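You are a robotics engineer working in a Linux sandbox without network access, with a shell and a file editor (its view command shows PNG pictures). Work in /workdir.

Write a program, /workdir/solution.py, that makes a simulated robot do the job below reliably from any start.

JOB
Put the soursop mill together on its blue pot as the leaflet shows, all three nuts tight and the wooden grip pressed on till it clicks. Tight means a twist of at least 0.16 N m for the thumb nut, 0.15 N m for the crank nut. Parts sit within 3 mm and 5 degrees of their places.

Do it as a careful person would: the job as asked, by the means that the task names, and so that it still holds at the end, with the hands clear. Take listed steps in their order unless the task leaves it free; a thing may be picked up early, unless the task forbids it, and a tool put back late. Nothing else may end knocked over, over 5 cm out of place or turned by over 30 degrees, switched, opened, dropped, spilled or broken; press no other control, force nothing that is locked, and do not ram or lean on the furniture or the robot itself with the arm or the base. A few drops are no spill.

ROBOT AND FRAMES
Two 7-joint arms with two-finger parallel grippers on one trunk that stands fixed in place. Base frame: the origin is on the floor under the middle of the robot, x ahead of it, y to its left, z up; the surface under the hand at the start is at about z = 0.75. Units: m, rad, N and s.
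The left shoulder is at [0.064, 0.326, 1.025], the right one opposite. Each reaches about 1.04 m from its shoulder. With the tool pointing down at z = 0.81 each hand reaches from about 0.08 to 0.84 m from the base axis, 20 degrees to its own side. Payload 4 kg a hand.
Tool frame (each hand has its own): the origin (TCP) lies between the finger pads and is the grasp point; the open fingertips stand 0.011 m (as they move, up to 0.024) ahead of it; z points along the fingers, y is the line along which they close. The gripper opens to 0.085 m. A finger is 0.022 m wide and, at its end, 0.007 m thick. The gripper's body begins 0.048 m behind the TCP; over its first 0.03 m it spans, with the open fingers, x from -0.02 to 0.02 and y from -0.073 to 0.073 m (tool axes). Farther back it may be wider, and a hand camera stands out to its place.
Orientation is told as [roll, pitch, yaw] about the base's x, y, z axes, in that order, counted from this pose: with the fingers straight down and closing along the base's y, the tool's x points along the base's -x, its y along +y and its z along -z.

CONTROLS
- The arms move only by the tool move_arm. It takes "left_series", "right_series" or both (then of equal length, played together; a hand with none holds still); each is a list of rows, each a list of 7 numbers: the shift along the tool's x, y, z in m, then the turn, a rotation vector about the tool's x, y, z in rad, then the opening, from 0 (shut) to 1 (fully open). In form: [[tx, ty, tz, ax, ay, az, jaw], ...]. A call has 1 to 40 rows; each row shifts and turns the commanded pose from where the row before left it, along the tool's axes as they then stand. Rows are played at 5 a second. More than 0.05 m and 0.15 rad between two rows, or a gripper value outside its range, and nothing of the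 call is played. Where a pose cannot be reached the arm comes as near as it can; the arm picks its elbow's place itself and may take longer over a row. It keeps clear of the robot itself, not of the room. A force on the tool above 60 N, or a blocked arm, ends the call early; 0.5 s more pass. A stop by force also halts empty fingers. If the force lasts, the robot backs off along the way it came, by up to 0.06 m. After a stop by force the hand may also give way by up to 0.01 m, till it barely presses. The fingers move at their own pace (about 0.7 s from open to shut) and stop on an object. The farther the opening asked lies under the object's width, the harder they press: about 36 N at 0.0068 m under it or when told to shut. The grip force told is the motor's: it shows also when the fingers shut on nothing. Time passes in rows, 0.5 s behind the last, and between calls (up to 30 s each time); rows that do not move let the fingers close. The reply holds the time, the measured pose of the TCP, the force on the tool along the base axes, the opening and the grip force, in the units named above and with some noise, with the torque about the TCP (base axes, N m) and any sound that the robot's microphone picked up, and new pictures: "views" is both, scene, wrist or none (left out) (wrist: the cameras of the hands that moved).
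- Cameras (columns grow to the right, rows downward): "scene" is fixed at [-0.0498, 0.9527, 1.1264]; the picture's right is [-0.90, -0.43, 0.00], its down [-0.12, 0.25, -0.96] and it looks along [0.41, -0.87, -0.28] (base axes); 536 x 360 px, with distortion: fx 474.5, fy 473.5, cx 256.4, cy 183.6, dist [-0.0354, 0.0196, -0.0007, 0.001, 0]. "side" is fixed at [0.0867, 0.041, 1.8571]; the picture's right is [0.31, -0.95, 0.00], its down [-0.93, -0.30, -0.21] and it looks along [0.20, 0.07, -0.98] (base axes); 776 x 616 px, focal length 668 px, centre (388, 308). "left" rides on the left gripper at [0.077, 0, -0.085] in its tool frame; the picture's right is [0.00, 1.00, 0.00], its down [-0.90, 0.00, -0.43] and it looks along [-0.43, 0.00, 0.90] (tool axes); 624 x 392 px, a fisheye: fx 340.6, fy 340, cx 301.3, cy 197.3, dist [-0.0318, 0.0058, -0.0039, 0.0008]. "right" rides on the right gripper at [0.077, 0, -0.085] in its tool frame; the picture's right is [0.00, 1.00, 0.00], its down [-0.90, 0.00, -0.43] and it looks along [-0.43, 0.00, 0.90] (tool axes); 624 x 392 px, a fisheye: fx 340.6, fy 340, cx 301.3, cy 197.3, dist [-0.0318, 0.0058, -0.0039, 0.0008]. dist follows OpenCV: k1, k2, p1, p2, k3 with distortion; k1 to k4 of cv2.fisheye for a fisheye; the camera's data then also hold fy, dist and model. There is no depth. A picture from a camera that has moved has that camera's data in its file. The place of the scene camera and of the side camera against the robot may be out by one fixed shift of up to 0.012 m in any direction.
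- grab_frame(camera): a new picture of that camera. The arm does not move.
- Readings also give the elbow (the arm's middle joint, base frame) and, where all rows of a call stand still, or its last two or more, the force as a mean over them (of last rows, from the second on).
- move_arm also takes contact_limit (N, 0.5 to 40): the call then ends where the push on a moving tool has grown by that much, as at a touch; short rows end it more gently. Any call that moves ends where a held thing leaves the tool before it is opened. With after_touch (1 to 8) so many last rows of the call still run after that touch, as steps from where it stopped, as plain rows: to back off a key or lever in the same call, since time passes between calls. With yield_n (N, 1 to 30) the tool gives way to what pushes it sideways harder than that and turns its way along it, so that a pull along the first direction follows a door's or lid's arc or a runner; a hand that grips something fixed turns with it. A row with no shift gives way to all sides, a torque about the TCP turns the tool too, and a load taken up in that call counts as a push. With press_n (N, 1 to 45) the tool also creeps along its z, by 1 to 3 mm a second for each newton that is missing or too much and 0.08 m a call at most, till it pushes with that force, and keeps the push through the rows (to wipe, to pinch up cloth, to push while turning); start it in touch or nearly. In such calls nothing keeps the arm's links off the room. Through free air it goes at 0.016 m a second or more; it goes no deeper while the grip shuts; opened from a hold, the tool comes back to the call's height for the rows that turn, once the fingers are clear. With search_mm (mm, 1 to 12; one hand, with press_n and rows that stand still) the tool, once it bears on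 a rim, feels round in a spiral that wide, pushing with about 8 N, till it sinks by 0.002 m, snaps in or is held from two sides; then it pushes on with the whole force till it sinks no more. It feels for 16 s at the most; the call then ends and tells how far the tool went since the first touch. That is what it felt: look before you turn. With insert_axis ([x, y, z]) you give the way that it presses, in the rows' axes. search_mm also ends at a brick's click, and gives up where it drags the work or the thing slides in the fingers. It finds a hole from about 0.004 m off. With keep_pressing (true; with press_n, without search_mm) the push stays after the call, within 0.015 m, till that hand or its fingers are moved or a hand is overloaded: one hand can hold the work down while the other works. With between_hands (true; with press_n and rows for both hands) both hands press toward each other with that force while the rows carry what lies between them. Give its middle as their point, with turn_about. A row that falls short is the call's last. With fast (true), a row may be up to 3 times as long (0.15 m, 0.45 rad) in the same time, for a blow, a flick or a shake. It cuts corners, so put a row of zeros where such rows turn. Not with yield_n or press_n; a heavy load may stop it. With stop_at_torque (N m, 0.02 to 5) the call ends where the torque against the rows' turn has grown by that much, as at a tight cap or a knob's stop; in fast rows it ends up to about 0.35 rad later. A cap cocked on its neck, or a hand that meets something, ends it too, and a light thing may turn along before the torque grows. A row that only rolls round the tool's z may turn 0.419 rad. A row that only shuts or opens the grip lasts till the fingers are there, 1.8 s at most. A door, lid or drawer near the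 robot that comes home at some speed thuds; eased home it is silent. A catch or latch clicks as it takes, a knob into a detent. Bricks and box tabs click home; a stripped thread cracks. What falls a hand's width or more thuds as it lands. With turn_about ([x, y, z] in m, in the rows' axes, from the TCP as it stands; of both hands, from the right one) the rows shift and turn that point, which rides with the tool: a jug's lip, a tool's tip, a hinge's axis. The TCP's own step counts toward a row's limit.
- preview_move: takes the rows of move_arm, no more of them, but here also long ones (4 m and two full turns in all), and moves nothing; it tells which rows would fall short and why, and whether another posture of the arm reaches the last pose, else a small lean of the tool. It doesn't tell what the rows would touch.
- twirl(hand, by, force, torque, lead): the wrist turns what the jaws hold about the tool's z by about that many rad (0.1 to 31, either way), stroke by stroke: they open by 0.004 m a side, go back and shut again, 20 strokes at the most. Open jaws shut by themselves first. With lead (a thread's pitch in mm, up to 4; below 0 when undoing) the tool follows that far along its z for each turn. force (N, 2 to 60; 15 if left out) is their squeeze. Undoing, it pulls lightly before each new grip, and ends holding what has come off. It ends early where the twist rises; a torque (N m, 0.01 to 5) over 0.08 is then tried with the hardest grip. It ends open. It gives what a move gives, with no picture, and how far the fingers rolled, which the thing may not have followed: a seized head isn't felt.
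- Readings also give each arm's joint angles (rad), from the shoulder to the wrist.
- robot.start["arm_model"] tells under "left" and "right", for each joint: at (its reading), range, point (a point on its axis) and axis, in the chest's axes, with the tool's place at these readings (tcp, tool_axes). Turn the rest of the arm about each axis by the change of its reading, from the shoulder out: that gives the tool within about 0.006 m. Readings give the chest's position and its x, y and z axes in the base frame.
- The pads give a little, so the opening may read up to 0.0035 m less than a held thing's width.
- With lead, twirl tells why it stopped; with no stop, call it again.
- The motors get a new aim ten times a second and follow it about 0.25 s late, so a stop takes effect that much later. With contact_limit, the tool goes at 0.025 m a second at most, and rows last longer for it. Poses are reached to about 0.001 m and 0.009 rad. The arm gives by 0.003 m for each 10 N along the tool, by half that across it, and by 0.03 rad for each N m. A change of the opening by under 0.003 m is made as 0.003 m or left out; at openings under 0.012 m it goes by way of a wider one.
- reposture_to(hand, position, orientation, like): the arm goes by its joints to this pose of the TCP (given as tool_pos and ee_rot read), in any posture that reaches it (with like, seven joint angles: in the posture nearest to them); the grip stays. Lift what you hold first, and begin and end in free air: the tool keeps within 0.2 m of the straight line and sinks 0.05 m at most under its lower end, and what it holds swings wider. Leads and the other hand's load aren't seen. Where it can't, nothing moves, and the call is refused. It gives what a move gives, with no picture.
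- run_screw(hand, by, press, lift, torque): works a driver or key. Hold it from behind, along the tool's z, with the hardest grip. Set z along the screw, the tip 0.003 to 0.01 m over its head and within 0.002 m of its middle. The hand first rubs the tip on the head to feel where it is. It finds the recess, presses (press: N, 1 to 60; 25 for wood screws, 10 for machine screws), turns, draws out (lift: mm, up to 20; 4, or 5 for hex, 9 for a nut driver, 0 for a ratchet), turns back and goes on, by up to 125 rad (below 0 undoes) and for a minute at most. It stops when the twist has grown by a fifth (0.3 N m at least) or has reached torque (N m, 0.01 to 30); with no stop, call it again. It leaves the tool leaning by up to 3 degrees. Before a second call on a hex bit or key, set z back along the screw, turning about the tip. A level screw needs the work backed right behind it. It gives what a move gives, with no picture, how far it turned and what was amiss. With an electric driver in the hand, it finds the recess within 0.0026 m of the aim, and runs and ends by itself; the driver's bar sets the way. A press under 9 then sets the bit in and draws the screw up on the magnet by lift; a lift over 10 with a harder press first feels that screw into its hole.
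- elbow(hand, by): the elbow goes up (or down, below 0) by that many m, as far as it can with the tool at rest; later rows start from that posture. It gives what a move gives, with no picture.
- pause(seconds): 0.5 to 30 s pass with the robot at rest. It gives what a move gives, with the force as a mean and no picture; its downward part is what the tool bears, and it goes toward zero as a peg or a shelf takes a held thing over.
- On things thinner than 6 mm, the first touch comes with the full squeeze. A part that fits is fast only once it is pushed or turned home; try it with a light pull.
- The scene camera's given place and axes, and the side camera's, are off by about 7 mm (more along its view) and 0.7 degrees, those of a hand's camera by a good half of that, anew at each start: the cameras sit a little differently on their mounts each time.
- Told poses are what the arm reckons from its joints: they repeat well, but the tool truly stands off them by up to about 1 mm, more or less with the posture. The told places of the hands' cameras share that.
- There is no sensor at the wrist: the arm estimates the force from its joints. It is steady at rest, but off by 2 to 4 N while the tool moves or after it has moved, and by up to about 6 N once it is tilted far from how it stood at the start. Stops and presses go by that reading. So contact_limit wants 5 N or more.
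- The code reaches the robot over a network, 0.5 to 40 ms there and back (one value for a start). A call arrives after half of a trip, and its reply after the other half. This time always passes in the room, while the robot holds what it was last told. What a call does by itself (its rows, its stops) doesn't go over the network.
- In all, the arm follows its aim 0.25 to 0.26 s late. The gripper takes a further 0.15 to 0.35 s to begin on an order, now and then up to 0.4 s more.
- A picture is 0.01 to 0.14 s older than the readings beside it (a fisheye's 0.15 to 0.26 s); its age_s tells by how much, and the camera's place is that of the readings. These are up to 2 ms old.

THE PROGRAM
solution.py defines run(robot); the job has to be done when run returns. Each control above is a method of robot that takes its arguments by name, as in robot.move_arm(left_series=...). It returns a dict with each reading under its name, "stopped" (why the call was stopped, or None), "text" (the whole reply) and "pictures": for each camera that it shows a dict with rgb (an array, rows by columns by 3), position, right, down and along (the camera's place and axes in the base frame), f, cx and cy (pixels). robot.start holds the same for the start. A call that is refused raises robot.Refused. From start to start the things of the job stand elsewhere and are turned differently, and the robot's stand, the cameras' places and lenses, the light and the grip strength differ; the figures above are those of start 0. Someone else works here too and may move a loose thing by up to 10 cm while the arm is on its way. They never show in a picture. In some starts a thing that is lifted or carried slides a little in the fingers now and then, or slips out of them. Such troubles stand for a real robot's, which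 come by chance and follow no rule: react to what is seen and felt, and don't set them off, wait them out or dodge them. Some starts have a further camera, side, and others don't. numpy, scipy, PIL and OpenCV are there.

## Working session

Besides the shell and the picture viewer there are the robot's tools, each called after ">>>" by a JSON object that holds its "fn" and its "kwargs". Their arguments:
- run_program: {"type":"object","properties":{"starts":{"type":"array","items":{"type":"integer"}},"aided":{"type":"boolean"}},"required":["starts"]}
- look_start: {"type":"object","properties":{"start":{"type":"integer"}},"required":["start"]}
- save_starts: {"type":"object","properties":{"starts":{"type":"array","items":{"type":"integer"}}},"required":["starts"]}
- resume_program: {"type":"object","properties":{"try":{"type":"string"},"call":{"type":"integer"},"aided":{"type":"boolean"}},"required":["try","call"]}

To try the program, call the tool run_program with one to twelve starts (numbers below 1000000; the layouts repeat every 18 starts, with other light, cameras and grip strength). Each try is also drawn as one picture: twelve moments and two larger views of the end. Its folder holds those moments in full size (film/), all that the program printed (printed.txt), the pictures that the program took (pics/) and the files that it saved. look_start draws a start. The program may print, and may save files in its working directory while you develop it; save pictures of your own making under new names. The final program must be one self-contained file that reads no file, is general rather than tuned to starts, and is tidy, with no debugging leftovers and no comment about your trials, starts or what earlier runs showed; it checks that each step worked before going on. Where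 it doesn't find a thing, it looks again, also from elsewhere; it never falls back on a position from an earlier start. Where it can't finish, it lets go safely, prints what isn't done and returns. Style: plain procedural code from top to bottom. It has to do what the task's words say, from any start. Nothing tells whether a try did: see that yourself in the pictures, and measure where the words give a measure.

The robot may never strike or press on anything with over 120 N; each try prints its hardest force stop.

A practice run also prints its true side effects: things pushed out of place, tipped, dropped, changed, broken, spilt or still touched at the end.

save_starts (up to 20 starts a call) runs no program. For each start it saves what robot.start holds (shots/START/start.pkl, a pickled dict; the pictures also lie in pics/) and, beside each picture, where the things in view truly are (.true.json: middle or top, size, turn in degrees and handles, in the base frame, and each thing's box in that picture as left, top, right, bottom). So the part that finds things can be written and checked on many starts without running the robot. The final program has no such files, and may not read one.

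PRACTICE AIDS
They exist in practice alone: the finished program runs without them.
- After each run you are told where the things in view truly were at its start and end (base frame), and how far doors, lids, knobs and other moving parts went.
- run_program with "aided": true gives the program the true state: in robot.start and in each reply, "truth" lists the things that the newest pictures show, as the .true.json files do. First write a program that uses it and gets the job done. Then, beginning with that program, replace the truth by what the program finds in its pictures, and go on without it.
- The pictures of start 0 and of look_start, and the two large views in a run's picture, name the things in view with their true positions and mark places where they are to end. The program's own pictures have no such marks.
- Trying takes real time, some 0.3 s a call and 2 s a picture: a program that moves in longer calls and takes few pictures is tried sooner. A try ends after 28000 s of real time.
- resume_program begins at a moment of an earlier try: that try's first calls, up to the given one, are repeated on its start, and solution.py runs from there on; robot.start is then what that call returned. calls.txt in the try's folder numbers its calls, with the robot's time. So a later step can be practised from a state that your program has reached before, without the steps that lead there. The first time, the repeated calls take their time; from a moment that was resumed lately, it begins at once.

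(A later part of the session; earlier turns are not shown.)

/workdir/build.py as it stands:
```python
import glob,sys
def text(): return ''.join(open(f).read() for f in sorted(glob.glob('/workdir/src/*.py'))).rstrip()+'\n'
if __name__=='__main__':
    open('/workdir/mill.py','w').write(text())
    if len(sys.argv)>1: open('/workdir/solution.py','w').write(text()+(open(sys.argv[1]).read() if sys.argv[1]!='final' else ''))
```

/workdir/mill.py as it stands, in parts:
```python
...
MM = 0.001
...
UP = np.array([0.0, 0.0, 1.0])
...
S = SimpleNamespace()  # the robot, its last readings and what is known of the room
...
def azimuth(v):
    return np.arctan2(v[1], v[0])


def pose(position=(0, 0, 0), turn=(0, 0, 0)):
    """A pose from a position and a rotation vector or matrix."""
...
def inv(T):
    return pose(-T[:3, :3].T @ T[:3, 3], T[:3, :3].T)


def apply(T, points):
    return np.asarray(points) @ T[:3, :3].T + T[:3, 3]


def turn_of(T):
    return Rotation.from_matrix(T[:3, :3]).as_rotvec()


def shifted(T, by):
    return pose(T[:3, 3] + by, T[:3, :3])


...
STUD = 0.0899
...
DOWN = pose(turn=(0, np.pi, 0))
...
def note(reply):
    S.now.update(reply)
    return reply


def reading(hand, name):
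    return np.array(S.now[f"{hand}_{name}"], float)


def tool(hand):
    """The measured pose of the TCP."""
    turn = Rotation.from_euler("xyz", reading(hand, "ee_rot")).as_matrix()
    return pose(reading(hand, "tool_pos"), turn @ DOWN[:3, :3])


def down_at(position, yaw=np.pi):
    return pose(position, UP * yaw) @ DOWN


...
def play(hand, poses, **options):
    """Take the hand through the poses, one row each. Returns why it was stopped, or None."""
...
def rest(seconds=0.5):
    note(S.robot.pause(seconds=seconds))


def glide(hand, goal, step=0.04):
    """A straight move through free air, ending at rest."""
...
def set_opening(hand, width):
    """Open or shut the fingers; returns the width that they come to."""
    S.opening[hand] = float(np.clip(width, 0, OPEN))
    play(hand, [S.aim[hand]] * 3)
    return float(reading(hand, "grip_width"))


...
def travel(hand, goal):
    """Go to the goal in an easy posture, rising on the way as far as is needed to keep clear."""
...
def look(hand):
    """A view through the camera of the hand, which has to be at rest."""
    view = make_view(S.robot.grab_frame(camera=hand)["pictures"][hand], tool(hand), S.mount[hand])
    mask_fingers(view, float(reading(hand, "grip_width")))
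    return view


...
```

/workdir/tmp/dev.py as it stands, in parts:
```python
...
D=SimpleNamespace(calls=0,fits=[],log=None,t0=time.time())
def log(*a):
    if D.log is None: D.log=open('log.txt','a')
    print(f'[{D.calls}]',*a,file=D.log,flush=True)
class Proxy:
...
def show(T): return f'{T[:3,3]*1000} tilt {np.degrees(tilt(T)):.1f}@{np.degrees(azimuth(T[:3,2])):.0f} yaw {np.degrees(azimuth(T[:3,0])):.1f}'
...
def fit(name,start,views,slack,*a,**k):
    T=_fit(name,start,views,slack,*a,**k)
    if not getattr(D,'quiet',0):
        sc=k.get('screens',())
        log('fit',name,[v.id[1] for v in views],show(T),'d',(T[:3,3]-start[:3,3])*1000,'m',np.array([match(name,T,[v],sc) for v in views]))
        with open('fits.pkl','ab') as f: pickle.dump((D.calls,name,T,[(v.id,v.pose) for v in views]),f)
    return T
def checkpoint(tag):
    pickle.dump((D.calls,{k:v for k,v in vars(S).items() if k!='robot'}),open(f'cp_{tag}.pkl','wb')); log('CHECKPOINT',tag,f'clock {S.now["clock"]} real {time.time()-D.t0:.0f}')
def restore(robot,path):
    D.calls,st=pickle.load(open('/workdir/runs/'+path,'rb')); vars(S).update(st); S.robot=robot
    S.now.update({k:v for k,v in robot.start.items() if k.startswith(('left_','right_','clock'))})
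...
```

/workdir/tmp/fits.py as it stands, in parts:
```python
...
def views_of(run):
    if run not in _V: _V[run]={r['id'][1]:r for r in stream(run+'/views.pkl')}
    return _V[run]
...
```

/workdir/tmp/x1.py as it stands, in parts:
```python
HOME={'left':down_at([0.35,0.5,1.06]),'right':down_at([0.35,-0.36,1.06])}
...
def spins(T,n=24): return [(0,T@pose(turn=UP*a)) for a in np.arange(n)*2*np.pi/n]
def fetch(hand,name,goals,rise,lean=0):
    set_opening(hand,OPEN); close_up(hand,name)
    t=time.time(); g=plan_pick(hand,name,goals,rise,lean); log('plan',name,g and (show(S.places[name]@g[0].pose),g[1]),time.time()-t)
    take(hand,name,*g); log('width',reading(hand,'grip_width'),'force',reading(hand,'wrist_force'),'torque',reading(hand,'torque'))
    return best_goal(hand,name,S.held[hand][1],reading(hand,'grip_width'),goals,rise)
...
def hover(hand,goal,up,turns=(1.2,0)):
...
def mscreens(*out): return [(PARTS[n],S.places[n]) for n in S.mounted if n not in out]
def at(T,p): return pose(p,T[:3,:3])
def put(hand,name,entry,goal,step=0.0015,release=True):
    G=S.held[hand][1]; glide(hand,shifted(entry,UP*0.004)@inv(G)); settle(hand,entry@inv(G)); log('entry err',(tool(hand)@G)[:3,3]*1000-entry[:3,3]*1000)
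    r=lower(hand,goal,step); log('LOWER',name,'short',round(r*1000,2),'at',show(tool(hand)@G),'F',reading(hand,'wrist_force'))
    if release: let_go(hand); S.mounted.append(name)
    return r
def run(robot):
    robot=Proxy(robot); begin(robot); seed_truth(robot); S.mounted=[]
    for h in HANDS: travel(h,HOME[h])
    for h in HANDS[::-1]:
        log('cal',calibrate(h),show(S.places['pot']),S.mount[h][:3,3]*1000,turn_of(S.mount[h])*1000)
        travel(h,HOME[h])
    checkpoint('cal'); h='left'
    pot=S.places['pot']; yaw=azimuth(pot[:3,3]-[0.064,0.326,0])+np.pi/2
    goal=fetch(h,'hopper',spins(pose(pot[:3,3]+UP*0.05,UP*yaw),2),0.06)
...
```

```bash
cd /workdir && python3 - <<'E'
s=open('tmp/x1.py').read()
open('tmp/base.py','w').write(s[:s.index('def run(robot)')])
E
cat > tmp/x2.py <<'E'
def run(robot):
    robot=Proxy(robot); restore(robot,'008_start13/cp_bar.pkl'); h='right'
    travel(h,down_at([0.45,-0.1,0.95],2.0)); rng=np.random.default_rng(0); T0=S.aim[h].copy()
    for L,n in ((1,6),(2,4),(3,3),(4,2),(6,2),(10,1),(20,1)):
        for k in range(5):
            G=shifted(T0,rng.normal(size=3)*[.004,.004,0.001])
            play(h,[shifted(G,UP*L*MM*n)]+[shifted(G,UP*L*MM*i) for i in range(n,-1,-1)]); a=tool(h); rest()
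            log(L,(tool(h)[:3,3]-G[:3,3])*1000,turn_of(tool(h)@inv(G))*1000,'early',(a[:3,3]-tool(h)[:3,3])*1000,reading(h,'joint angles')*1000)
    travel(h,HOME[h]); h='left'; name='first thumb nut'
    B=S.places['bar']; seat=pose(apply(B,[STUD,0,0.006]))
    goal=fetch(h,name,spins(seat),0.04)
    V=hover(h,goal,0.04); B=S.places['bar']=fit('bar',B,V,[.002,.002,.0005,.003,.003,.02]); 
    H=S.places['hopper']=fit('ears',S.places['hopper'],V,[.002,.002,.0005,.002,.002,.03],screens=mscreens())
    log(apply(B,[STUD,0,0.006])*1000,apply(H,[-STUD,0,0.0712])*1000)
    goal=at(goal,apply(H,[-STUD,0,0.0712])); checkpoint('nut_held')
    put(h,name,shifted(goal,UP*0.014),goal,0.001,False); checkpoint('nut_on')
E
cat > mk.sh <<'E'
cd /workdir && cat tmp/dev.py "$@" > tmp/extra.py && python3 build.py tmp/extra.py && python3 -c "import solution"
E
sh mk.sh tmp/base.py tmp/x2.py; python3 tmp/fits.py 008 5 184-202 216 243 283
```

```text
(no output)
```

>>> {"fn": "resume_program", "kwargs": {"try": "runs/008_start13", "call": 305, "aided": true}}

```text
start 13: the program ran to its end; ended at 617 s after 108 calls; force stops 0; side effects: mill nut0 is still touched; picture: runs/009_start13/film.png
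truly, at the start (base frame, m): enamel catch pot middle [0.405, 0.134, 0.785], turned -16.0 degrees; mill hopper middle [0.531, 0.505, 0.799], turned 175.0 degrees; sieve disc middle [0.353, 0.37, 0.768], turned -87.0 degrees; red paddle rotor middle [0.489, -0.228, 0.809], turned 5.0 degrees; coil spring middle [0.465, -0.356, 0.761], turned 50.0 degrees; brass bush middle [0.532, -0.101, 0.763], turned -175.0 degrees; bridge bar middle [0.321, -0.191, 0.771], turned -87.0 degrees; crank arm middle [0.572, -0.046, 0.773], turned 63.0 degrees; thumb nut middle [0.299, 0.456, 0.766], turned 77.0 degrees; thumb nut middle [0.376, 0.529, 0.766], turned -162.0 degrees; crank nut middle [0.557, -0.148, 0.767], turned -178.0 degrees; wooden crank grip middle [0.371, -0.177, 0.771], turned -66.0 degrees; soursop mill parts board middle [0.431, -0.185, 0.764], turned -87.0 degrees; soursop mill parts board middle [0.446, 0.434, 0.754], turned -87.0 degrees; soursop mill leaflet middle [0.72, 0.091, 0.883], turned -90.0 degrees
truly, at the end (base frame, m): enamel catch pot middle [0.405, 0.134, 0.785], turned -16.0 degrees; mill hopper middle [0.406, 0.134, 0.841], turned -116.0 degrees; sieve disc middle [0.407, 0.135, 0.814], turned -86.0 degrees; red paddle rotor middle [0.407, 0.135, 0.861], turned 62.0 degrees; coil spring middle [0.407, 0.135, 0.845], turned 50.0 degrees; brass bush middle [0.407, 0.135, 0.861], turned -178.0 degrees; bridge bar middle [0.406, 0.135, 0.869], turned 63.0 degrees; crank arm middle [0.572, -0.046, 0.773], turned 63.0 degrees; thumb nut middle [0.446, 0.215, 0.886], turned 73.0 degrees; thumb nut middle [0.376, 0.529, 0.766], turned -162.0 degrees; crank nut middle [0.557, -0.148, 0.767], turned -178.0 degrees; wooden crank grip middle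 [0.376, -0.174, 0.771], turned 12.0 degrees; soursop mill parts board middle [0.446, 0.434, 0.754], turned -87.0 degrees; soursop mill leaflet middle [0.72, 0.091, 0.883], turned -90.0 degrees; soursop mill parts board middle [0.431, -0.185, 0.764], turned -87.0 degrees
```

View /workdir/tmp/m.png

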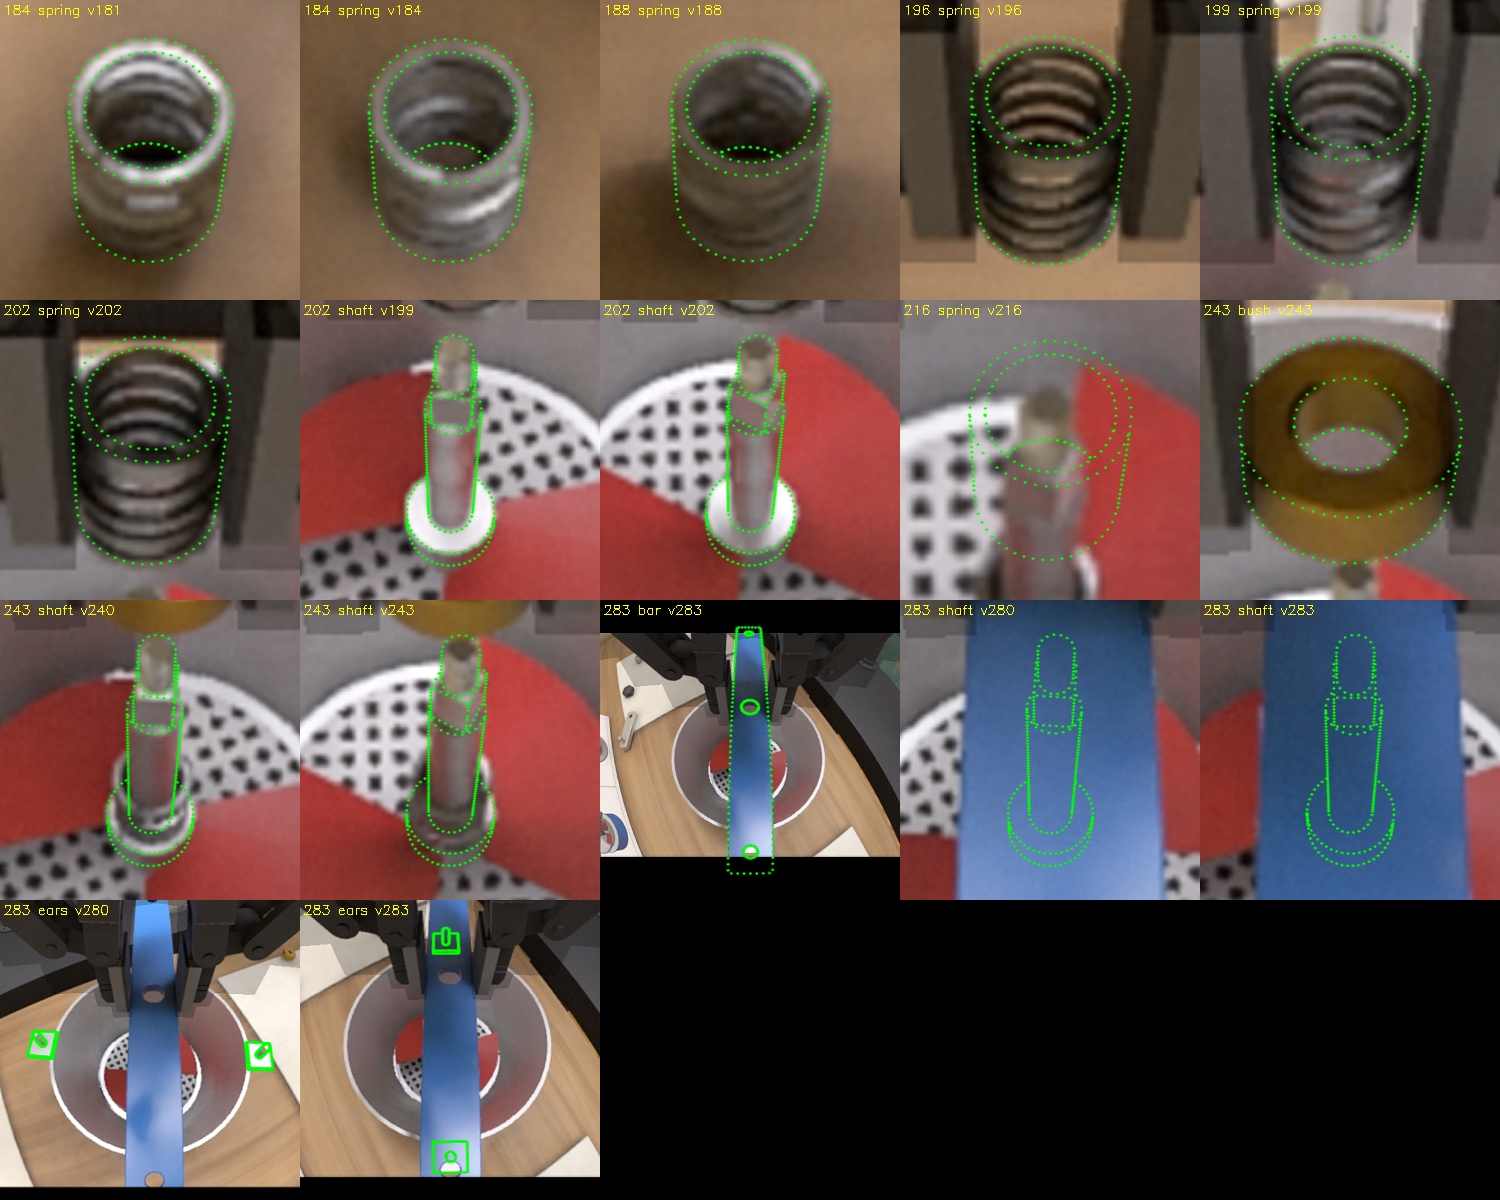

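```bash
cd /workdir && cat runs/009_start13/log.txt | cut -c1-190
```

```text
[309] 1 [ 0.6   0.03 -0.24] [0. 0. 0.] early [ 0.   0.1 -0.2] [  679.   429.   216.  1634.  -101.  1089. -1580.]
[311] 1 [ 0.68  0.34 -0.16] [0. 0. 0.] early [-0.1  0.  -0.4] [  677.   428.   216.  1637.  -101.  1087. -1576.]
[313] 1 [ 0.58  0.01 -0.1 ] [0. 0. 0.] early [-0.1 -0.1 -0.2] [  681.   443.   216.  1614.  -103.  1094. -1581.]
[315] 1 [ 0.36 -0.01 -0.34] [0. 0. 0.] early [ 0.  -0.2 -0.2] [  684.   417.   216.  1655.   -99.  1079. -1583.]
[317] 1 [ 0.4   0.18 -0.15] [0. 0. 0.] early [0. 0. 0.] [  693.   412.   215.  1667.   -98.  1072. -1592.]
[319] 2 [ 0.83 -0.32 -0.28] [0. 0. 0.] early [-0.2 -0.1 -0.2] [  681.   422.   216.  1648.   -99.  1082. -1580.]
[321] 2 [ 0.55 -0.07 -0.17] [0. 0. 0.] early [ 0.   0.  -0.1] [  684.   436.   215.  1623.  -101.  1091. -1587.]
[323] 2 [ 0.73  0.06 -0.15] [0. 0. 0.] early [-0.1  0.  -0.4] [  670.   436.   218.  1623.  -103.  1093. -1569.]
[325] 2 [ 0.79  0.22 -0.26] [0. 0. 0.] early [-0.1  0.  -0.2] [  677.   438.   216.  1625.  -103.  1089. -1576.]
[327] 2 [ 0.29  0.23 -0.12] [0. 0. 0.] early [-0.2 -0.1 -0.4] [  682.   421.   216.  1649.   -99.  1082. -1583.]
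[329] 3 [0.94 0.54 0.06] [0. 0. 0.] early [-0.2 -0.2 -0.5] [  684.   422.   215.  1648.   -99.  1082. -1585.]
[331] 3 [ 0.74 -0.06  0.04] [0. 0. 0.] early [-0.1  0.  -0.3] [  679.   433.   216.  1627.  -101.  1093. -1580.]
[333] 3 [ 1.02  0.32 -0.18] [0. 0. 0.] early [ 0.   0.  -0.1] [  682.   424.   215.  1641.   -99.  1087. -1583.]
[335] 3 [ 0.53 -0.16 -0.71] [0. 0. 0.] early [-0.1  0.1 -0.4] [  665.   433.   218.  1625.  -101.  1093. -1564.]
[337] 3 [ 0.82  0.27 -0.26] [0. 0. 0.] early [ 0.  -0.1 -0.4] [  679.   443.   215.  1613.  -103.  1096. -1581.]
[339] 4 [ 0.56  0.17 -0.06] [0. 0. 0.] early [ 0.  -0.2 -0.2] [  691.   431.   213.  1623.   -99.  1096. -1595.]
[341] 4 [ 0.69 -0.16 -0.46] [0. 0. 0.] early [0.  0.  0.1] [  679.   449.   215.  1604.  -103.  1100. -1581.]
[343] 4 [ 0.63  0.22 -0.76] [0. 0. 0.] early [-0.2 -0.1 -0.3] [  686.   421.   215.  1648.   -98.  1082. -1588.]
[345] 4 [ 0.85  0.02 -0.23] [0. 0. 0.] early [-0.1 -0.1 -0.4] [  689.   422.   215.  1646.   -98.  1084. -1592.]
[347] 4 [ 1.02  0.54 -0.54] [0. 0. 0.] early [ 0.   0.  -0.3] [  668.   431.   216.  1635.  -101.  1084. -1569.]
[349] 6 [ 0.75 -0.12 -0.34] [0. 0. 0.] early [-0.2  0.  -0.4] [  675.   419.   216.  1646.   -98.  1087. -1574.]
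[351] 6 [ 0.78  0.38 -0.44] [0. 0. 0.] early [-0.2  0.  -0.4] [  684.   428.   213.  1639.   -99.  1084. -1588.]
[353] 6 [ 0.67  0.72 -0.03] [0. 0. 0.] early [-0.2  0.1 -0.1] [  681.   447.   213.  1604.  -103.  1100. -1585.]
[355] 6 [ 0.91  0.59 -0.18] [0. 0. 0.] early [-0.2  0.  -0.2] [  691.   414.   213.  1658.   -96.  1079. -1595.]
[357] 6 [ 1.18  0.07 -0.12] [0. 0. 0.] early [ 0.  -0.1 -0.5] [  670.   433.   215.  1623.  -101.  1096. -1573.]
[359] 10 [ 0.88  0.05 -0.64] [0. 0. 0.] early [ 0.1  0.  -0.1] [  682.   417.   215.  1653.   -98.  1080. -1585.]
[361] 10 [ 0.1   0.59 -0.59] [0. 0. 0.] early [ 0.1  0.2 -0.5] [  693.   438.   211.  1621.   -99.  1093. -1599.]
[363] 10 [ 1.23  0.11 -0.31] [0. 0. 0.] early [ 0.  -0.1  0. ] [  679.   426.   213.  1646.   -99.  1080. -1581.]
[365] 10 [ 0.81  0.38 -0.48] [0. 0. 0.] early [0.  0.  0.3] [  689.   422.   211.  1644.   -98.  1084. -1595.]
[367] 10 [ 0.62  0.22 -0.29] [0. 0. 0.] early [ 0.1  0.  -0.5] [  668.   435.   215.  1621.  -101.  1096. -1571.]
[369] 20 [ 0.65  0.4  -0.67] [0. 0. 0.] early [0.2 0.  0.6] [  689.   436.   211.  1627.   -99.  1087. -1597.]
[371] 20 [ 0.44  0.   -0.83] [0. 0. 0.] early [0.4 0.3 0.9] [  684.   424.   211.  1641.   -98.  1086. -1588.]
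[373] 20 [ 0.46  0.54 -0.06] [0. 0. 0.] early [ 0.1 -0.1 -0.3] [  674.   429.   213.  1639.   -99.  1082. -1578.]
[375] 20 [ 1.21  0.49 -0.29] [0.16 4.47 0.  ] early [0.4 0.2 0.1] [  686.   424.   209.  1641.   -99.  1091. -1590.]
[377] 20 [ 1.06  0.6  -0.37] [0.16 4.47 0.  ] early [ 0.  -0.1  0. ] [  668.   426.   211.  1637.  -101.  1091. -1571.]
[386] fit first thumb nut [383, 386] [298.91 456.35 757.55] tilt 0.0@133 yaw 78.7 d [-0.09  0.35 -0.45] m [0.5  0.45]
[386] plan first thumb nut ('[298.9  456.35 787.29] tilt 180.0@-47 yaw 3.7', 0.045) 0.03523087501525879
[390] fit first thumb nut [390] [298.9  456.37 757.51] tilt 0.0@152 yaw 78.7 d [-0.01  0.02 -0.04] m [0.5]
[398] fit first thumb nut [398] [ 0.75  0.19 29.95] tilt 179.0@169 yaw -75.3 d [0.39 0.19 0.26] m [0.45]
[398] width 0.0248 force [-1.4 -1.9 -1.5] torque [ 0.22 -0.11  0.11]
[401] fit first thumb nut [401] [ 0.65  0.29 30.22] tilt 178.7@171 yaw -75.3 d [-0.11  0.11  0.27] m [0.53]
[404] fit first thumb nut [404] [ 0.65  0.38 30.29] tilt 178.6@172 yaw -75.3 d [0.   0.08 0.06] m [0.51]
[404] fit bar [401, 404] [405.42 135.61 865.55] tilt 0.3@88 yaw 62.2 d [-0.47  1.19  0.59] m [0.57 0.55]
[404] fit ears [401, 404] [405.57 134.52 800.1 ] tilt 0.2@37 yaw -117.5 d [-0.04  1.63  0.22] m [0.32 0.4 ]
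[404] [447.29 215.19 871.15] [447.26 214.35 871.09]
[404] CHECKPOINT nut_held clock 606.2 real 536
[412] entry err [ 0.18  0.28 -0.18]
[413] move_arm {'contact_limit': 6} | stopped in row 11 (left hand): the force on the tool changed by as much as was asked; the commanded pose now l | 
[413] LOWER first thumb nut short 6.22 at [446.79 214.41 877.31] tilt 0.2@66 yaw 75.1 F [-1.9 -0.8  0.2]
[413] CHECKPOINT nut_on clock 617.0 real 552
```

```bash
cd /workdir && cat > tmp/a.py <<'E'
import sys; sys.path.insert(0,'/workdir/tmp')
from fits import *
np.set_printoptions(precision=5)
R=views_of('/workdir/runs/008_start13')
for i,r in list(R.items())[:40]:
    e=lambda T:Rotation.from_matrix(T[:3,:3]@DOWN[:3,:3]).as_euler('xyz')
    print(i,e(r['reading']),r['reading'][:3,3])
E
python3 tmp/a.py | head -30; ls runs/008_start13/pics | head; python3 - <<'E'
import pickle
c,st=pickle.load(open('/workdir/runs/009_start13/cp_nut_on.pkl','rb'))
print(st['now']['text'][:1500])
E
```

```text
7 [-0.     0.353  1.571] [0.4048 0.159  0.9117]
10 [ 0.    -0.245  1.569] [0.4052 0.1007 0.9088]
13 [ 0.002 -0.075  3.141] [0.4216 0.134  0.9129]
16 [-0.007 -0.251 -1.567] [0.405  0.1667 0.9094]
19 [-0.005  0.355 -1.573] [0.4051 0.1089 0.9109]
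24 [-0.002  0.356  1.567] [0.405  0.1588 0.9116]
27 [ 0.002 -0.246  1.577] [0.4061 0.1006 0.9093]
30 [-0.002   -0.077    3.14119] [0.4215 0.1337 0.9138]
33 [ 0.    -0.253 -1.569] [0.4055 0.1665 0.9088]
36 [-0.002  0.356 -1.567] [0.4055 0.1086 0.9117]
42 [ 0.002 -0.002  2.094] [0.543  0.4839 0.9265]
45 [ 0.     0.001 -2.095] [0.5433 0.5263 0.9267]
49 [-0.468 -0.002 -2.986] [0.5458 0.4078 0.8628]
57 [-0.473 -0.002 -2.995] [0.5433 0.4255 0.8759]
60 [-0.46   0.002 -1.831] [0.4856 0.114  0.9298]
77 [0.004 0.002 2.098] [0.4178 0.1135 0.9691]
80 [ 0.002 -0.002 -2.098] [0.4178 0.1557 0.9693]
84 [ 0.    -0.002  2.098] [0.3551 0.367  0.8525]
87 [ 0.002 -0.    -2.098] [0.3545 0.3729 0.8521]
91 [ 0.    -0.002 -3.117] [0.3535 0.3712 0.8293]
99 [-0.002  0.005 -3.124] [0.3535 0.3701 0.8383]
105 [-0.007  0.002  1.974] [0.4074 0.1328 0.9183]
108 [-0.003  0.009 -3.101] [0.4058 0.1337 0.9188]
122 [ 0.     0.012 -3.107] [0.4057 0.1339 0.8837]
125 [-0.007 -0.     1.571] [0.407  0.1407 0.8788]
131 [0.002 0.002 2.094] [ 0.4937 -0.2356  0.9065]
134 [ 0.    -0.    -2.094] [ 0.4936 -0.2198  0.9063]
141 [-0.002 -0.    -3.046] [ 0.4891 -0.2276  0.8809]
149 [-0.002 -0.009 -3.046] [ 0.489  -0.228   0.8901]
154 [ 0.007 -0.007  3.032] [0.4058 0.1337 0.9711]
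000_left.json
000_left.png
000_right.json
000_right.png
000_scene.json
000_scene.png
000_side.json
000_side.png
010_right.json
010_right.png
clock: 617.0
left_tool_pos: [0.4469, 0.215, 0.9076]
left_ee_rot: [0.007, -0.025, 3.138]
left_wrist_force: [-1.9, -0.8, 0.2]
left_torque: [0.05, -0.23, 0.14]
left_grip_width: 0.0248
left_gripper_force: 36.3
left_joint angles: [0.223, 0.403, -0.07, 1.84, 0.019, 0.922, -0.295]
left_elbow: [0.2221, 0.299, 1.412]
right_tool_pos: [0.3518, -0.36, 1.0593]
right_ee_rot: [0.0, -0.003, -3.14]
right_wrist_force: [-0.9, 0.8, 1.5]
right_torque: [-0.31, -0.2, 0.05]
right_grip_width: 0.0343
right_gripper_force: 0.1
right_joint angles: [0.19, -0.035, 0.288, 1.85, 0.01, 1.328, 0.096]
right_elbow: [0.0489, -0.338, 1.445]
left joints allow a turn about the tool's z of: [4.538, -4.014]
chest position: [0.0001, 0.0001, 1.0249]
chest axes: [[1.0, 0.0, 0.0], [0.0, 1.0, 0.0], [0.0, 0.0, 1.0]]
stopped in row 11 (left hand): the force on the tool changed by as much as was asked; the commanded pose now lies on the row's line, as far along as the tool got
```

```bash
cd /workdir && cat > tmp/x2.py <<'E'
def tw(h,**k):
    r=note(S.robot.twirl(hand=h,**k)); S.aim[h]=tool(h); S.opening[h]=float(reading(h,'grip_width'))
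    log('TWIRL',k,show(tool(h)),'w',reading(h,'grip_width')*1000,'F',reading(h,'wrist_force'),'T',reading(h,'torque'),'clock',r['clock'],[x for x in r if not x.startswith(('left','right','chest'))])
    v=look(h); log([(t['name'],t['centre'],t['yaw'],t['tilt']) for t in D.last['truth'] if t['name'] in('thumb nut','mill hopper','enamel catch pot')])
    return r
def run(robot):
    robot=Proxy(robot); restore(robot,'009_start13/cp_nut_on.pkl'); h='left'
    tw(h,by=6.28,lead=1.0,torque=0.25)
    tw(h,by=12.56,lead=1.0,torque=0.25)
    for k in range(3):
        r=tw(h,by=31,lead=1.0,torque=0.25)
        if r['stopped'] or 'twist' in r['text']: break
    checkpoint('nut1')
E
sh mk.sh tmp/base.py tmp/x2.py; tail -2 runs/009_start13/calls.txt
```

```text
412 614.1 s pause
413 617.0 s move_arm
```

>>> {"fn": "resume_program", "kwargs": {"try": "runs/009_start13", "call": 413, "aided": true}}

```text
start 13: the program ran to its end; ended at 802 s after 8 calls; force stops 0; side effects: none; picture: runs/010_start13/film.png
truly, at the start (base frame, m): enamel catch pot middle [0.405, 0.134, 0.785], turned -16.0 degrees; mill hopper middle [0.531, 0.505, 0.799], turned 175.0 degrees; sieve disc middle [0.353, 0.37, 0.768], turned -87.0 degrees; red paddle rotor middle [0.489, -0.228, 0.809], turned 5.0 degrees; coil spring middle [0.465, -0.356, 0.761], turned 50.0 degrees; brass bush middle [0.532, -0.101, 0.763], turned -175.0 degrees; bridge bar middle [0.321, -0.191, 0.771], turned -87.0 degrees; crank arm middle [0.572, -0.046, 0.773], turned 63.0 degrees; thumb nut middle [0.299, 0.456, 0.766], turned 77.0 degrees; thumb nut middle [0.376, 0.529, 0.766], turned -162.0 degrees; crank nut middle [0.557, -0.148, 0.767], turned -178.0 degrees; wooden crank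 grip middle [0.371, -0.177, 0.771], turned -66.0 degrees; soursop mill parts board middle [0.431, -0.185, 0.764], turned -87.0 degrees; soursop mill parts board middle [0.446, 0.434, 0.754], turned -87.0 degrees; soursop mill leaflet middle [0.72, 0.091, 0.883], turned -90.0 degrees
truly, at the end (base frame, m): enamel catch pot middle [0.403, 0.135, 0.785], turned -16.0 degrees; mill hopper middle [0.403, 0.136, 0.841], turned -119.0 degrees; sieve disc middle [0.404, 0.136, 0.814], turned -88.0 degrees; red paddle rotor middle [0.404, 0.136, 0.861], turned 60.0 degrees; coil spring middle [0.404, 0.136, 0.845], turned 48.0 degrees; brass bush middle [0.404, 0.136, 0.861], turned -180.0 degrees; bridge bar middle [0.404, 0.137, 0.869], turned 61.0 degrees; crank arm middle [0.572, -0.046, 0.773], turned 63.0 degrees; thumb nut middle [0.447, 0.214, 0.88], turned 58.0 degrees; thumb nut middle [0.376, 0.529, 0.766], turned -162.0 degrees; crank nut middle [0.557, -0.148, 0.767], turned -178.0 degrees; wooden crank grip middle [0.376, -0.174, 0.771], turned 12.0 degrees; soursop mill parts board middle [0.446, 0.434, 0.754], turned -87.0 degrees; soursop mill leaflet middle [0.72, 0.091, 0.883], turned -90.0 degrees; soursop mill parts board middle [0.431, -0.185, 0.764], turned -87.0 degrees
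```

```bash
cd /workdir && cat runs/010_start13/log.txt | cut -c1-600
```

```text
[414] twirl {'hand': 'left', 'by': 6.28, 'lead': 1.0, 'torque': 0.25} |  | fingers rolled: 6.283 / strokes: 3
[414] TWIRL {'by': 6.28, 'lead': 1.0, 'torque': 0.25} [447.  214.6 906.2] tilt 178.5@165 yaw -179.9 w 38.1 F [0.3 0.2 0.6] T [-0.05  0.13  0.11] clock 639.9 ['stopped', 'text', 'clock', 'fingers rolled', 'strokes', 'truth', 'pictures']
[415] [('enamel catch pot', [0.405, 0.134, 0.785], -16.0, 0), ('mill hopper', [0.406, 0.134, 0.841], -117.0, 0), ('thumb nut', [0.446, 0.214, 0.885], 72.0, 0), ('thumb nut', [0.376, 0.529, 0.766], -162.0, 0)]
[416] twirl {'hand': 'left', 'by': 12.56, 'lead': 1.0, 'torque': 0.25} |  | fingers rolled: 12.566 / strokes: 5
[416] TWIRL {'by': 12.56, 'lead': 1.0, 'torque': 0.25} [445.9 215.  903.1] tilt 178.2@144 yaw 179.8 w 38.1 F [-1.1 -1.1 -0.7] T [ 0.04 -0.03 -0.01] clock 700.5 ['stopped', 'text', 'clock', 'fingers rolled', 'strokes', 'truth', 'pictures']
[417] [('enamel catch pot', [0.405, 0.134, 0.785], -16.0, 0), ('mill hopper', [0.405, 0.134, 0.841], -117.0, 0), ('thumb nut', [0.445, 0.215, 0.883], 72.0, 0), ('thumb nut', [0.376, 0.529, 0.766], -162.0, 0)]
[418] twirl {'hand': 'left', 'by': 31, 'lead': 1.0, 'torque': 0.25} |  | fingers rolled: 13.614 / strokes: 5
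[418] TWIRL {'by': 31, 'lead': 1.0, 'torque': 0.25} [445.9 215.6 899.3] tilt 178.2@136 yaw 119.5 w 37.6 F [-0.8 -0.9 -1.2] T [-0.03  0.07  0.01] clock 762.4 ['stopped', 'text', 'clock', 'fingers rolled', 'strokes', 'truth', 'pictures']
[419] [('enamel catch pot', [0.405, 0.134, 0.785], -16.0, 0), ('mill hopper', [0.405, 0.135, 0.841], -117.0, 0), ('thumb nut', [0.445, 0.215, 0.881], 11.0, 0), ('thumb nut', [0.376, 0.529, 0.766], -162.0, 0)]
[420] twirl {'hand': 'left', 'by': 31, 'lead': 1.0, 'torque': 0.25} | the twist at the wrist rose to the torque asked for | fingers rolled: 5.166 / strokes: 4 / stopped: the twist at the wrist rose to the torque asked for
[420] TWIRL {'by': 31, 'lead': 1.0, 'torque': 0.25} [447.2 214.6 897.4] tilt 178.9@142 yaw -134.5 w 37.6 F [ 0.3 -1.2 -0.5] T [-0.03  0.2  -0.05] clock 802.0 ['stopped', 'text', 'clock', 'fingers rolled', 'strokes', 'truth', 'pictures']
[421] [('enamel catch pot', [0.403, 0.135, 0.785], -16.0, 0), ('mill hopper', [0.403, 0.136, 0.841], -119.0, 0), ('thumb nut', [0.447, 0.214, 0.88], 58.0, 0), ('thumb nut', [0.376, 0.529, 0.766], -162.0, 0)]
[421] CHECKPOINT nut1 clock 802.0 real 485
```

```bash
cd /workdir && cat > tmp/x2.py <<'E'
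def tw(h,**k):
    t=time.time(); r=note(S.robot.twirl(hand=h,**k)); S.aim[h]=tool(h); S.opening[h]=float(reading(h,'grip_width'))
    log('TWIRL',k,show(tool(h)),'w',reading(h,'grip_width')*1000,'F',reading(h,'wrist_force'),'T',reading(h,'torque'),'clock',r['clock'],'real',time.time()-t)
    return r
def tr(h):
    v=look(h); log([(t['name'],t['centre'],t['yaw'],t['tilt']) for t in D.last['truth'] if t['name'] in('thumb nut','mill hopper','enamel catch pot','crank nut','crank arm','red paddle rotor','wooden crank grip') and t['centre'][2]>0.78])
def sweep(h,d,n):
    o=[]
    for k in range(n):
        T=S.aim[h]@pose(turn=UP*d); play(h,[T,T,T,T]); o.append((np.degrees(azimuth(tool(h)[:3,0])),reading(h,'torque')[2]))
    log('sweep',d,np.array(o).T)
def run(robot):
    log('real at start',time.time()-D.t0)
    robot=Proxy(robot); restore(robot,'010_start13/cp_nut1.pkl'); h='left'
    glide(h,shifted(S.aim[h],UP*0.004))
    sweep(h,0.02,5); set_opening(h,0); sweep(h,0.01,16); set_opening(h,0.035); tr(h)
    sweep(h,-0.02,5); set_opening(h,0); sweep(h,-0.015,30); set_opening(h,0.035); tr(h)
    tw(h,by=6,lead=1.0,torque=0.2); tr(h)
    sweep(h,-0.02,5); set_opening(h,0); sweep(h,-0.015,30); set_opening(h,0.035); tr(h)
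    tw(h,by=6,lead=1.0,torque=0.3); tr(h)
    sweep(h,-0.02,5); set_opening(h,0); sweep(h,-0.015,30); set_opening(h,0.035); tr(h)
E
sh mk.sh tmp/base.py tmp/x2.py
```

```text
(no output)
```

>>> {"fn": "resume_program", "kwargs": {"try": "runs/010_start13", "call": 421, "aided": true}}

```text
start 13: the program ran to its end; ended at 1011 s after 144 calls; force stops 0; side effects: none; picture: runs/011_start13/film.png
truly, at the start (base frame, m): enamel catch pot middle [0.405, 0.134, 0.785], turned -16.0 degrees; mill hopper middle [0.531, 0.505, 0.799], turned 175.0 degrees; sieve disc middle [0.353, 0.37, 0.768], turned -87.0 degrees; red paddle rotor middle [0.489, -0.228, 0.809], turned 5.0 degrees; coil spring middle [0.465, -0.356, 0.761], turned 50.0 degrees; brass bush middle [0.532, -0.101, 0.763], turned -175.0 degrees; bridge bar middle [0.321, -0.191, 0.771], turned -87.0 degrees; crank arm middle [0.572, -0.046, 0.773], turned 63.0 degrees; thumb nut middle [0.299, 0.456, 0.766], turned 77.0 degrees; thumb nut middle [0.376, 0.529, 0.766], turned -162.0 degrees; crank nut middle [0.557, -0.148, 0.767], turned -178.0 degrees; wooden crank grip middle [0.371, -0.177, 0.771], turned -66.0 degrees; soursop mill parts board middle [0.431, -0.185, 0.764], turned -87.0 degrees; soursop mill parts board middle [0.446, 0.434, 0.754], turned -87.0 degrees; soursop mill leaflet middle [0.72, 0.091, 0.883], turned -90.0 degrees
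truly, at the end (base frame, m): enamel catch pot middle [0.404, 0.135, 0.785], turned -18.0 degrees; mill hopper middle [0.405, 0.135, 0.841], turned -119.0 degrees; sieve disc middle [0.405, 0.134, 0.814], turned -88.0 degrees; red paddle rotor middle [0.405, 0.134, 0.861], turned 61.0 degrees; coil spring middle [0.406, 0.134, 0.845], turned 49.0 degrees; brass bush middle [0.406, 0.134, 0.861], turned -179.0 degrees; bridge bar middle [0.405, 0.135, 0.869], turned 61.0 degrees; crank arm middle [0.572, -0.046, 0.773], turned 63.0 degrees; thumb nut middle [0.448, 0.214, 0.88], turned 86.0 degrees; thumb nut middle [0.376, 0.529, 0.766], turned -162.0 degrees; crank nut middle [0.557, -0.148, 0.767], turned -178.0 degrees; wooden crank grip middle [0.376, -0.174, 0.771], turned 12.0 degrees; soursop mill parts board middle [0.446, 0.434, 0.754], turned -87.0 degrees; soursop mill leaflet middle [0.72, 0.091, 0.883], turned -90.0 degrees; soursop mill parts board middle [0.431, -0.185, 0.764], turned -87.0 degrees
```

```bash
cd /workdir && cat runs/011_start13/log.txt | cut -c1-600
```

```text
[0] real at start 384.4399585723877
[428] sweep 0.02 [[-135.48 -136.86 -137.89 -139.21 -140.18]
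 [  -0.06   -0.06   -0.12   -0.11   -0.08]]
[445] sweep 0.01 [[-140.52 -141.5  -141.9  -142.07 -142.87 -143.5  -143.9  -144.71 -145.39 -145.79 -146.2  -147.23 -147.63 -148.09 -148.6  -149.17]
 [  -0.04    0.13    0.01    0.      0.15    0.04    0.13    0.01    0.04    0.06    0.03    0.05    0.01    0.07    0.06    0.01]]
[447] [('enamel catch pot', [0.403, 0.136, 0.785], -16.0, 0), ('mill hopper', [0.402, 0.137, 0.841], -121.0, 0), ('red paddle rotor', [0.403, 0.137, 0.861], 59.0, 0), ('thumb nut', [0.448, 0.214, 0.88], 56.0, 0)]
[452] sweep -0.02 [[-148.37 -147.4  -146.08 -145.11 -143.67]
 [  -0.06   -0.07   -0.08   -0.1    -0.07]]
[483] sweep -0.015 [[-143.1  -142.3  -141.5  -140.52 -139.61 -138.69 -138.   -137.09 -136.28 -135.42 -134.62 -133.59 -132.73 -131.7  -130.84 -130.21 -129.06 -128.61 -127.57 -126.49 -125.97 -125.   -123.91 -123.11
  -122.3  -121.5  -120.47 -120.07 -119.09 -118.18]
 [  -0.09   -0.08   -0.09   -0.19   -0.14   -0.08   -0.13   -0.17   -0.11   -0.16   -0.21   -0.14   -0.02   -0.07   -0.04   -0.01   -0.08    0.04    0.07    0.08    0.11    0.01    0.03    0.23
     0.12    0.16    0.13    0.02   -0.01   -0.02]]
[485] [('enamel catch pot', [0.404, 0.136, 0.785], -16.0, 0), ('mill hopper', [0.404, 0.135, 0.841], -118.0, 0), ('red paddle rotor', [0.405, 0.135, 0.861], 62.0, 0), ('thumb nut', [0.446, 0.215, 0.88], 62.0, 0)]
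[486] twirl {'hand': 'left', 'by': 6, 'lead': 1.0, 'torque': 0.2} | the twist at the wrist rose to the torque asked for | fingers rolled: 0.035 / strokes: 2 / stopped: the twist at the wrist rose to the torque asked for
[486] TWIRL {'by': 6, 'lead': 1.0, 'torque': 0.2} [448.9 213.4 901.6] tilt 179.3@123 yaw -122.2 w 38.1 F [-1.2  0.6 -0.6] T [-0.12 -0.05  0.19] clock 897.2 real 27.419857263565063
[487] [('enamel catch pot', [0.403, 0.136, 0.785], -17.0, 0), ('mill hopper', [0.404, 0.135, 0.841], -119.0, 0), ('red paddle rotor', [0.404, 0.134, 0.861], 61.0, 0), ('thumb nut', [0.447, 0.213, 0.88], 58.0, 0)]
[492] sweep -0.02 [[-120.99 -119.61 -118.58 -117.6  -116.29]
 [   0.18    0.19    0.22    0.26    0.24]]
[523] sweep -0.015 [[-115.71 -114.91 -114.22 -112.96 -112.22 -111.42 -110.5  -109.7  -108.84 -107.98 -106.95 -106.09 -105.17 -104.31 -103.4  -102.82 -101.79 -100.87 -100.3   -99.33  -98.41  -97.44  -96.52  -95.72
   -94.69  -94.    -93.03  -92.51  -91.19  -90.73]
 [  -0.05    0.09   -0.01   -0.01    0.14    0.05   -0.08   -0.04    0.19   -0.02   -0.03    0.02    0.05   -0.01   -0.04   -0.03    0.06    0.03    0.03    0.01    0.09    0.15    0.18    0.19
     0.14    0.13    0.12    0.12    0.17    0.18]]
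[525] [('enamel catch pot', [0.404, 0.135, 0.785], -17.0, 0), ('mill hopper', [0.405, 0.134, 0.841], -118.0, 0), ('red paddle rotor', [0.405, 0.134, 0.861], 61.0, 0), ('thumb nut', [0.447, 0.213, 0.88], 86.0, 0)]
[526] twirl {'hand': 'left', 'by': 6, 'lead': 1.0, 'torque': 0.3} | the twist at the wrist rose to the torque asked for | fingers rolled: 0.367 / strokes: 2 / stopped: the twist at the wrist rose to the torque asked for
[526] TWIRL {'by': 6, 'lead': 1.0, 'torque': 0.3} [448.3 213.6 901.7] tilt 179.6@95 yaw -123.6 w 38.1 F [-0.2 -0.7  0. ] T [0.1  0.1  0.11] clock 960.5 real 29.06968903541565
[527] [('enamel catch pot', [0.403, 0.135, 0.785], -17.0, 0), ('mill hopper', [0.404, 0.134, 0.841], -119.0, 0), ('red paddle rotor', [0.404, 0.134, 0.861], 60.0, 0), ('thumb nut', [0.448, 0.213, 0.88], 58.0, 0)]
[532] sweep -0.02 [[-122.59 -121.33 -120.3  -118.92 -117.89]
 [   0.15    0.12    0.13    0.16    0.15]]
[563] sweep -0.015 [[-117.43 -116.52 -115.71 -114.63 -113.82 -112.96 -112.1  -111.19 -110.16 -109.41 -108.61 -107.69 -106.78 -105.92 -105.11 -104.2  -103.22 -102.19 -101.5  -100.59  -99.79  -98.81  -98.12  -97.09
   -96.41  -95.32  -94.63  -93.83  -92.91  -91.99]
 [  -0.07    0.01   -0.05    0.07    0.06    0.08   -0.06    0.07    0.09   -0.08   -0.08    0.16    0.17    0.18    0.13    0.07    0.17    0.04    0.05    0.11    0.22    0.1     0.1     0.19
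     0.09    0.08    0.13    0.13    0.16    0.1 ]]
[565] [('enamel catch pot', [0.404, 0.135, 0.785], -18.0, 0), ('mill hopper', [0.405, 0.135, 0.841], -119.0, 0), ('red paddle rotor', [0.405, 0.134, 0.861], 61.0, 0), ('thumb nut', [0.448, 0.214, 0.88], 86.0, 0)]
```

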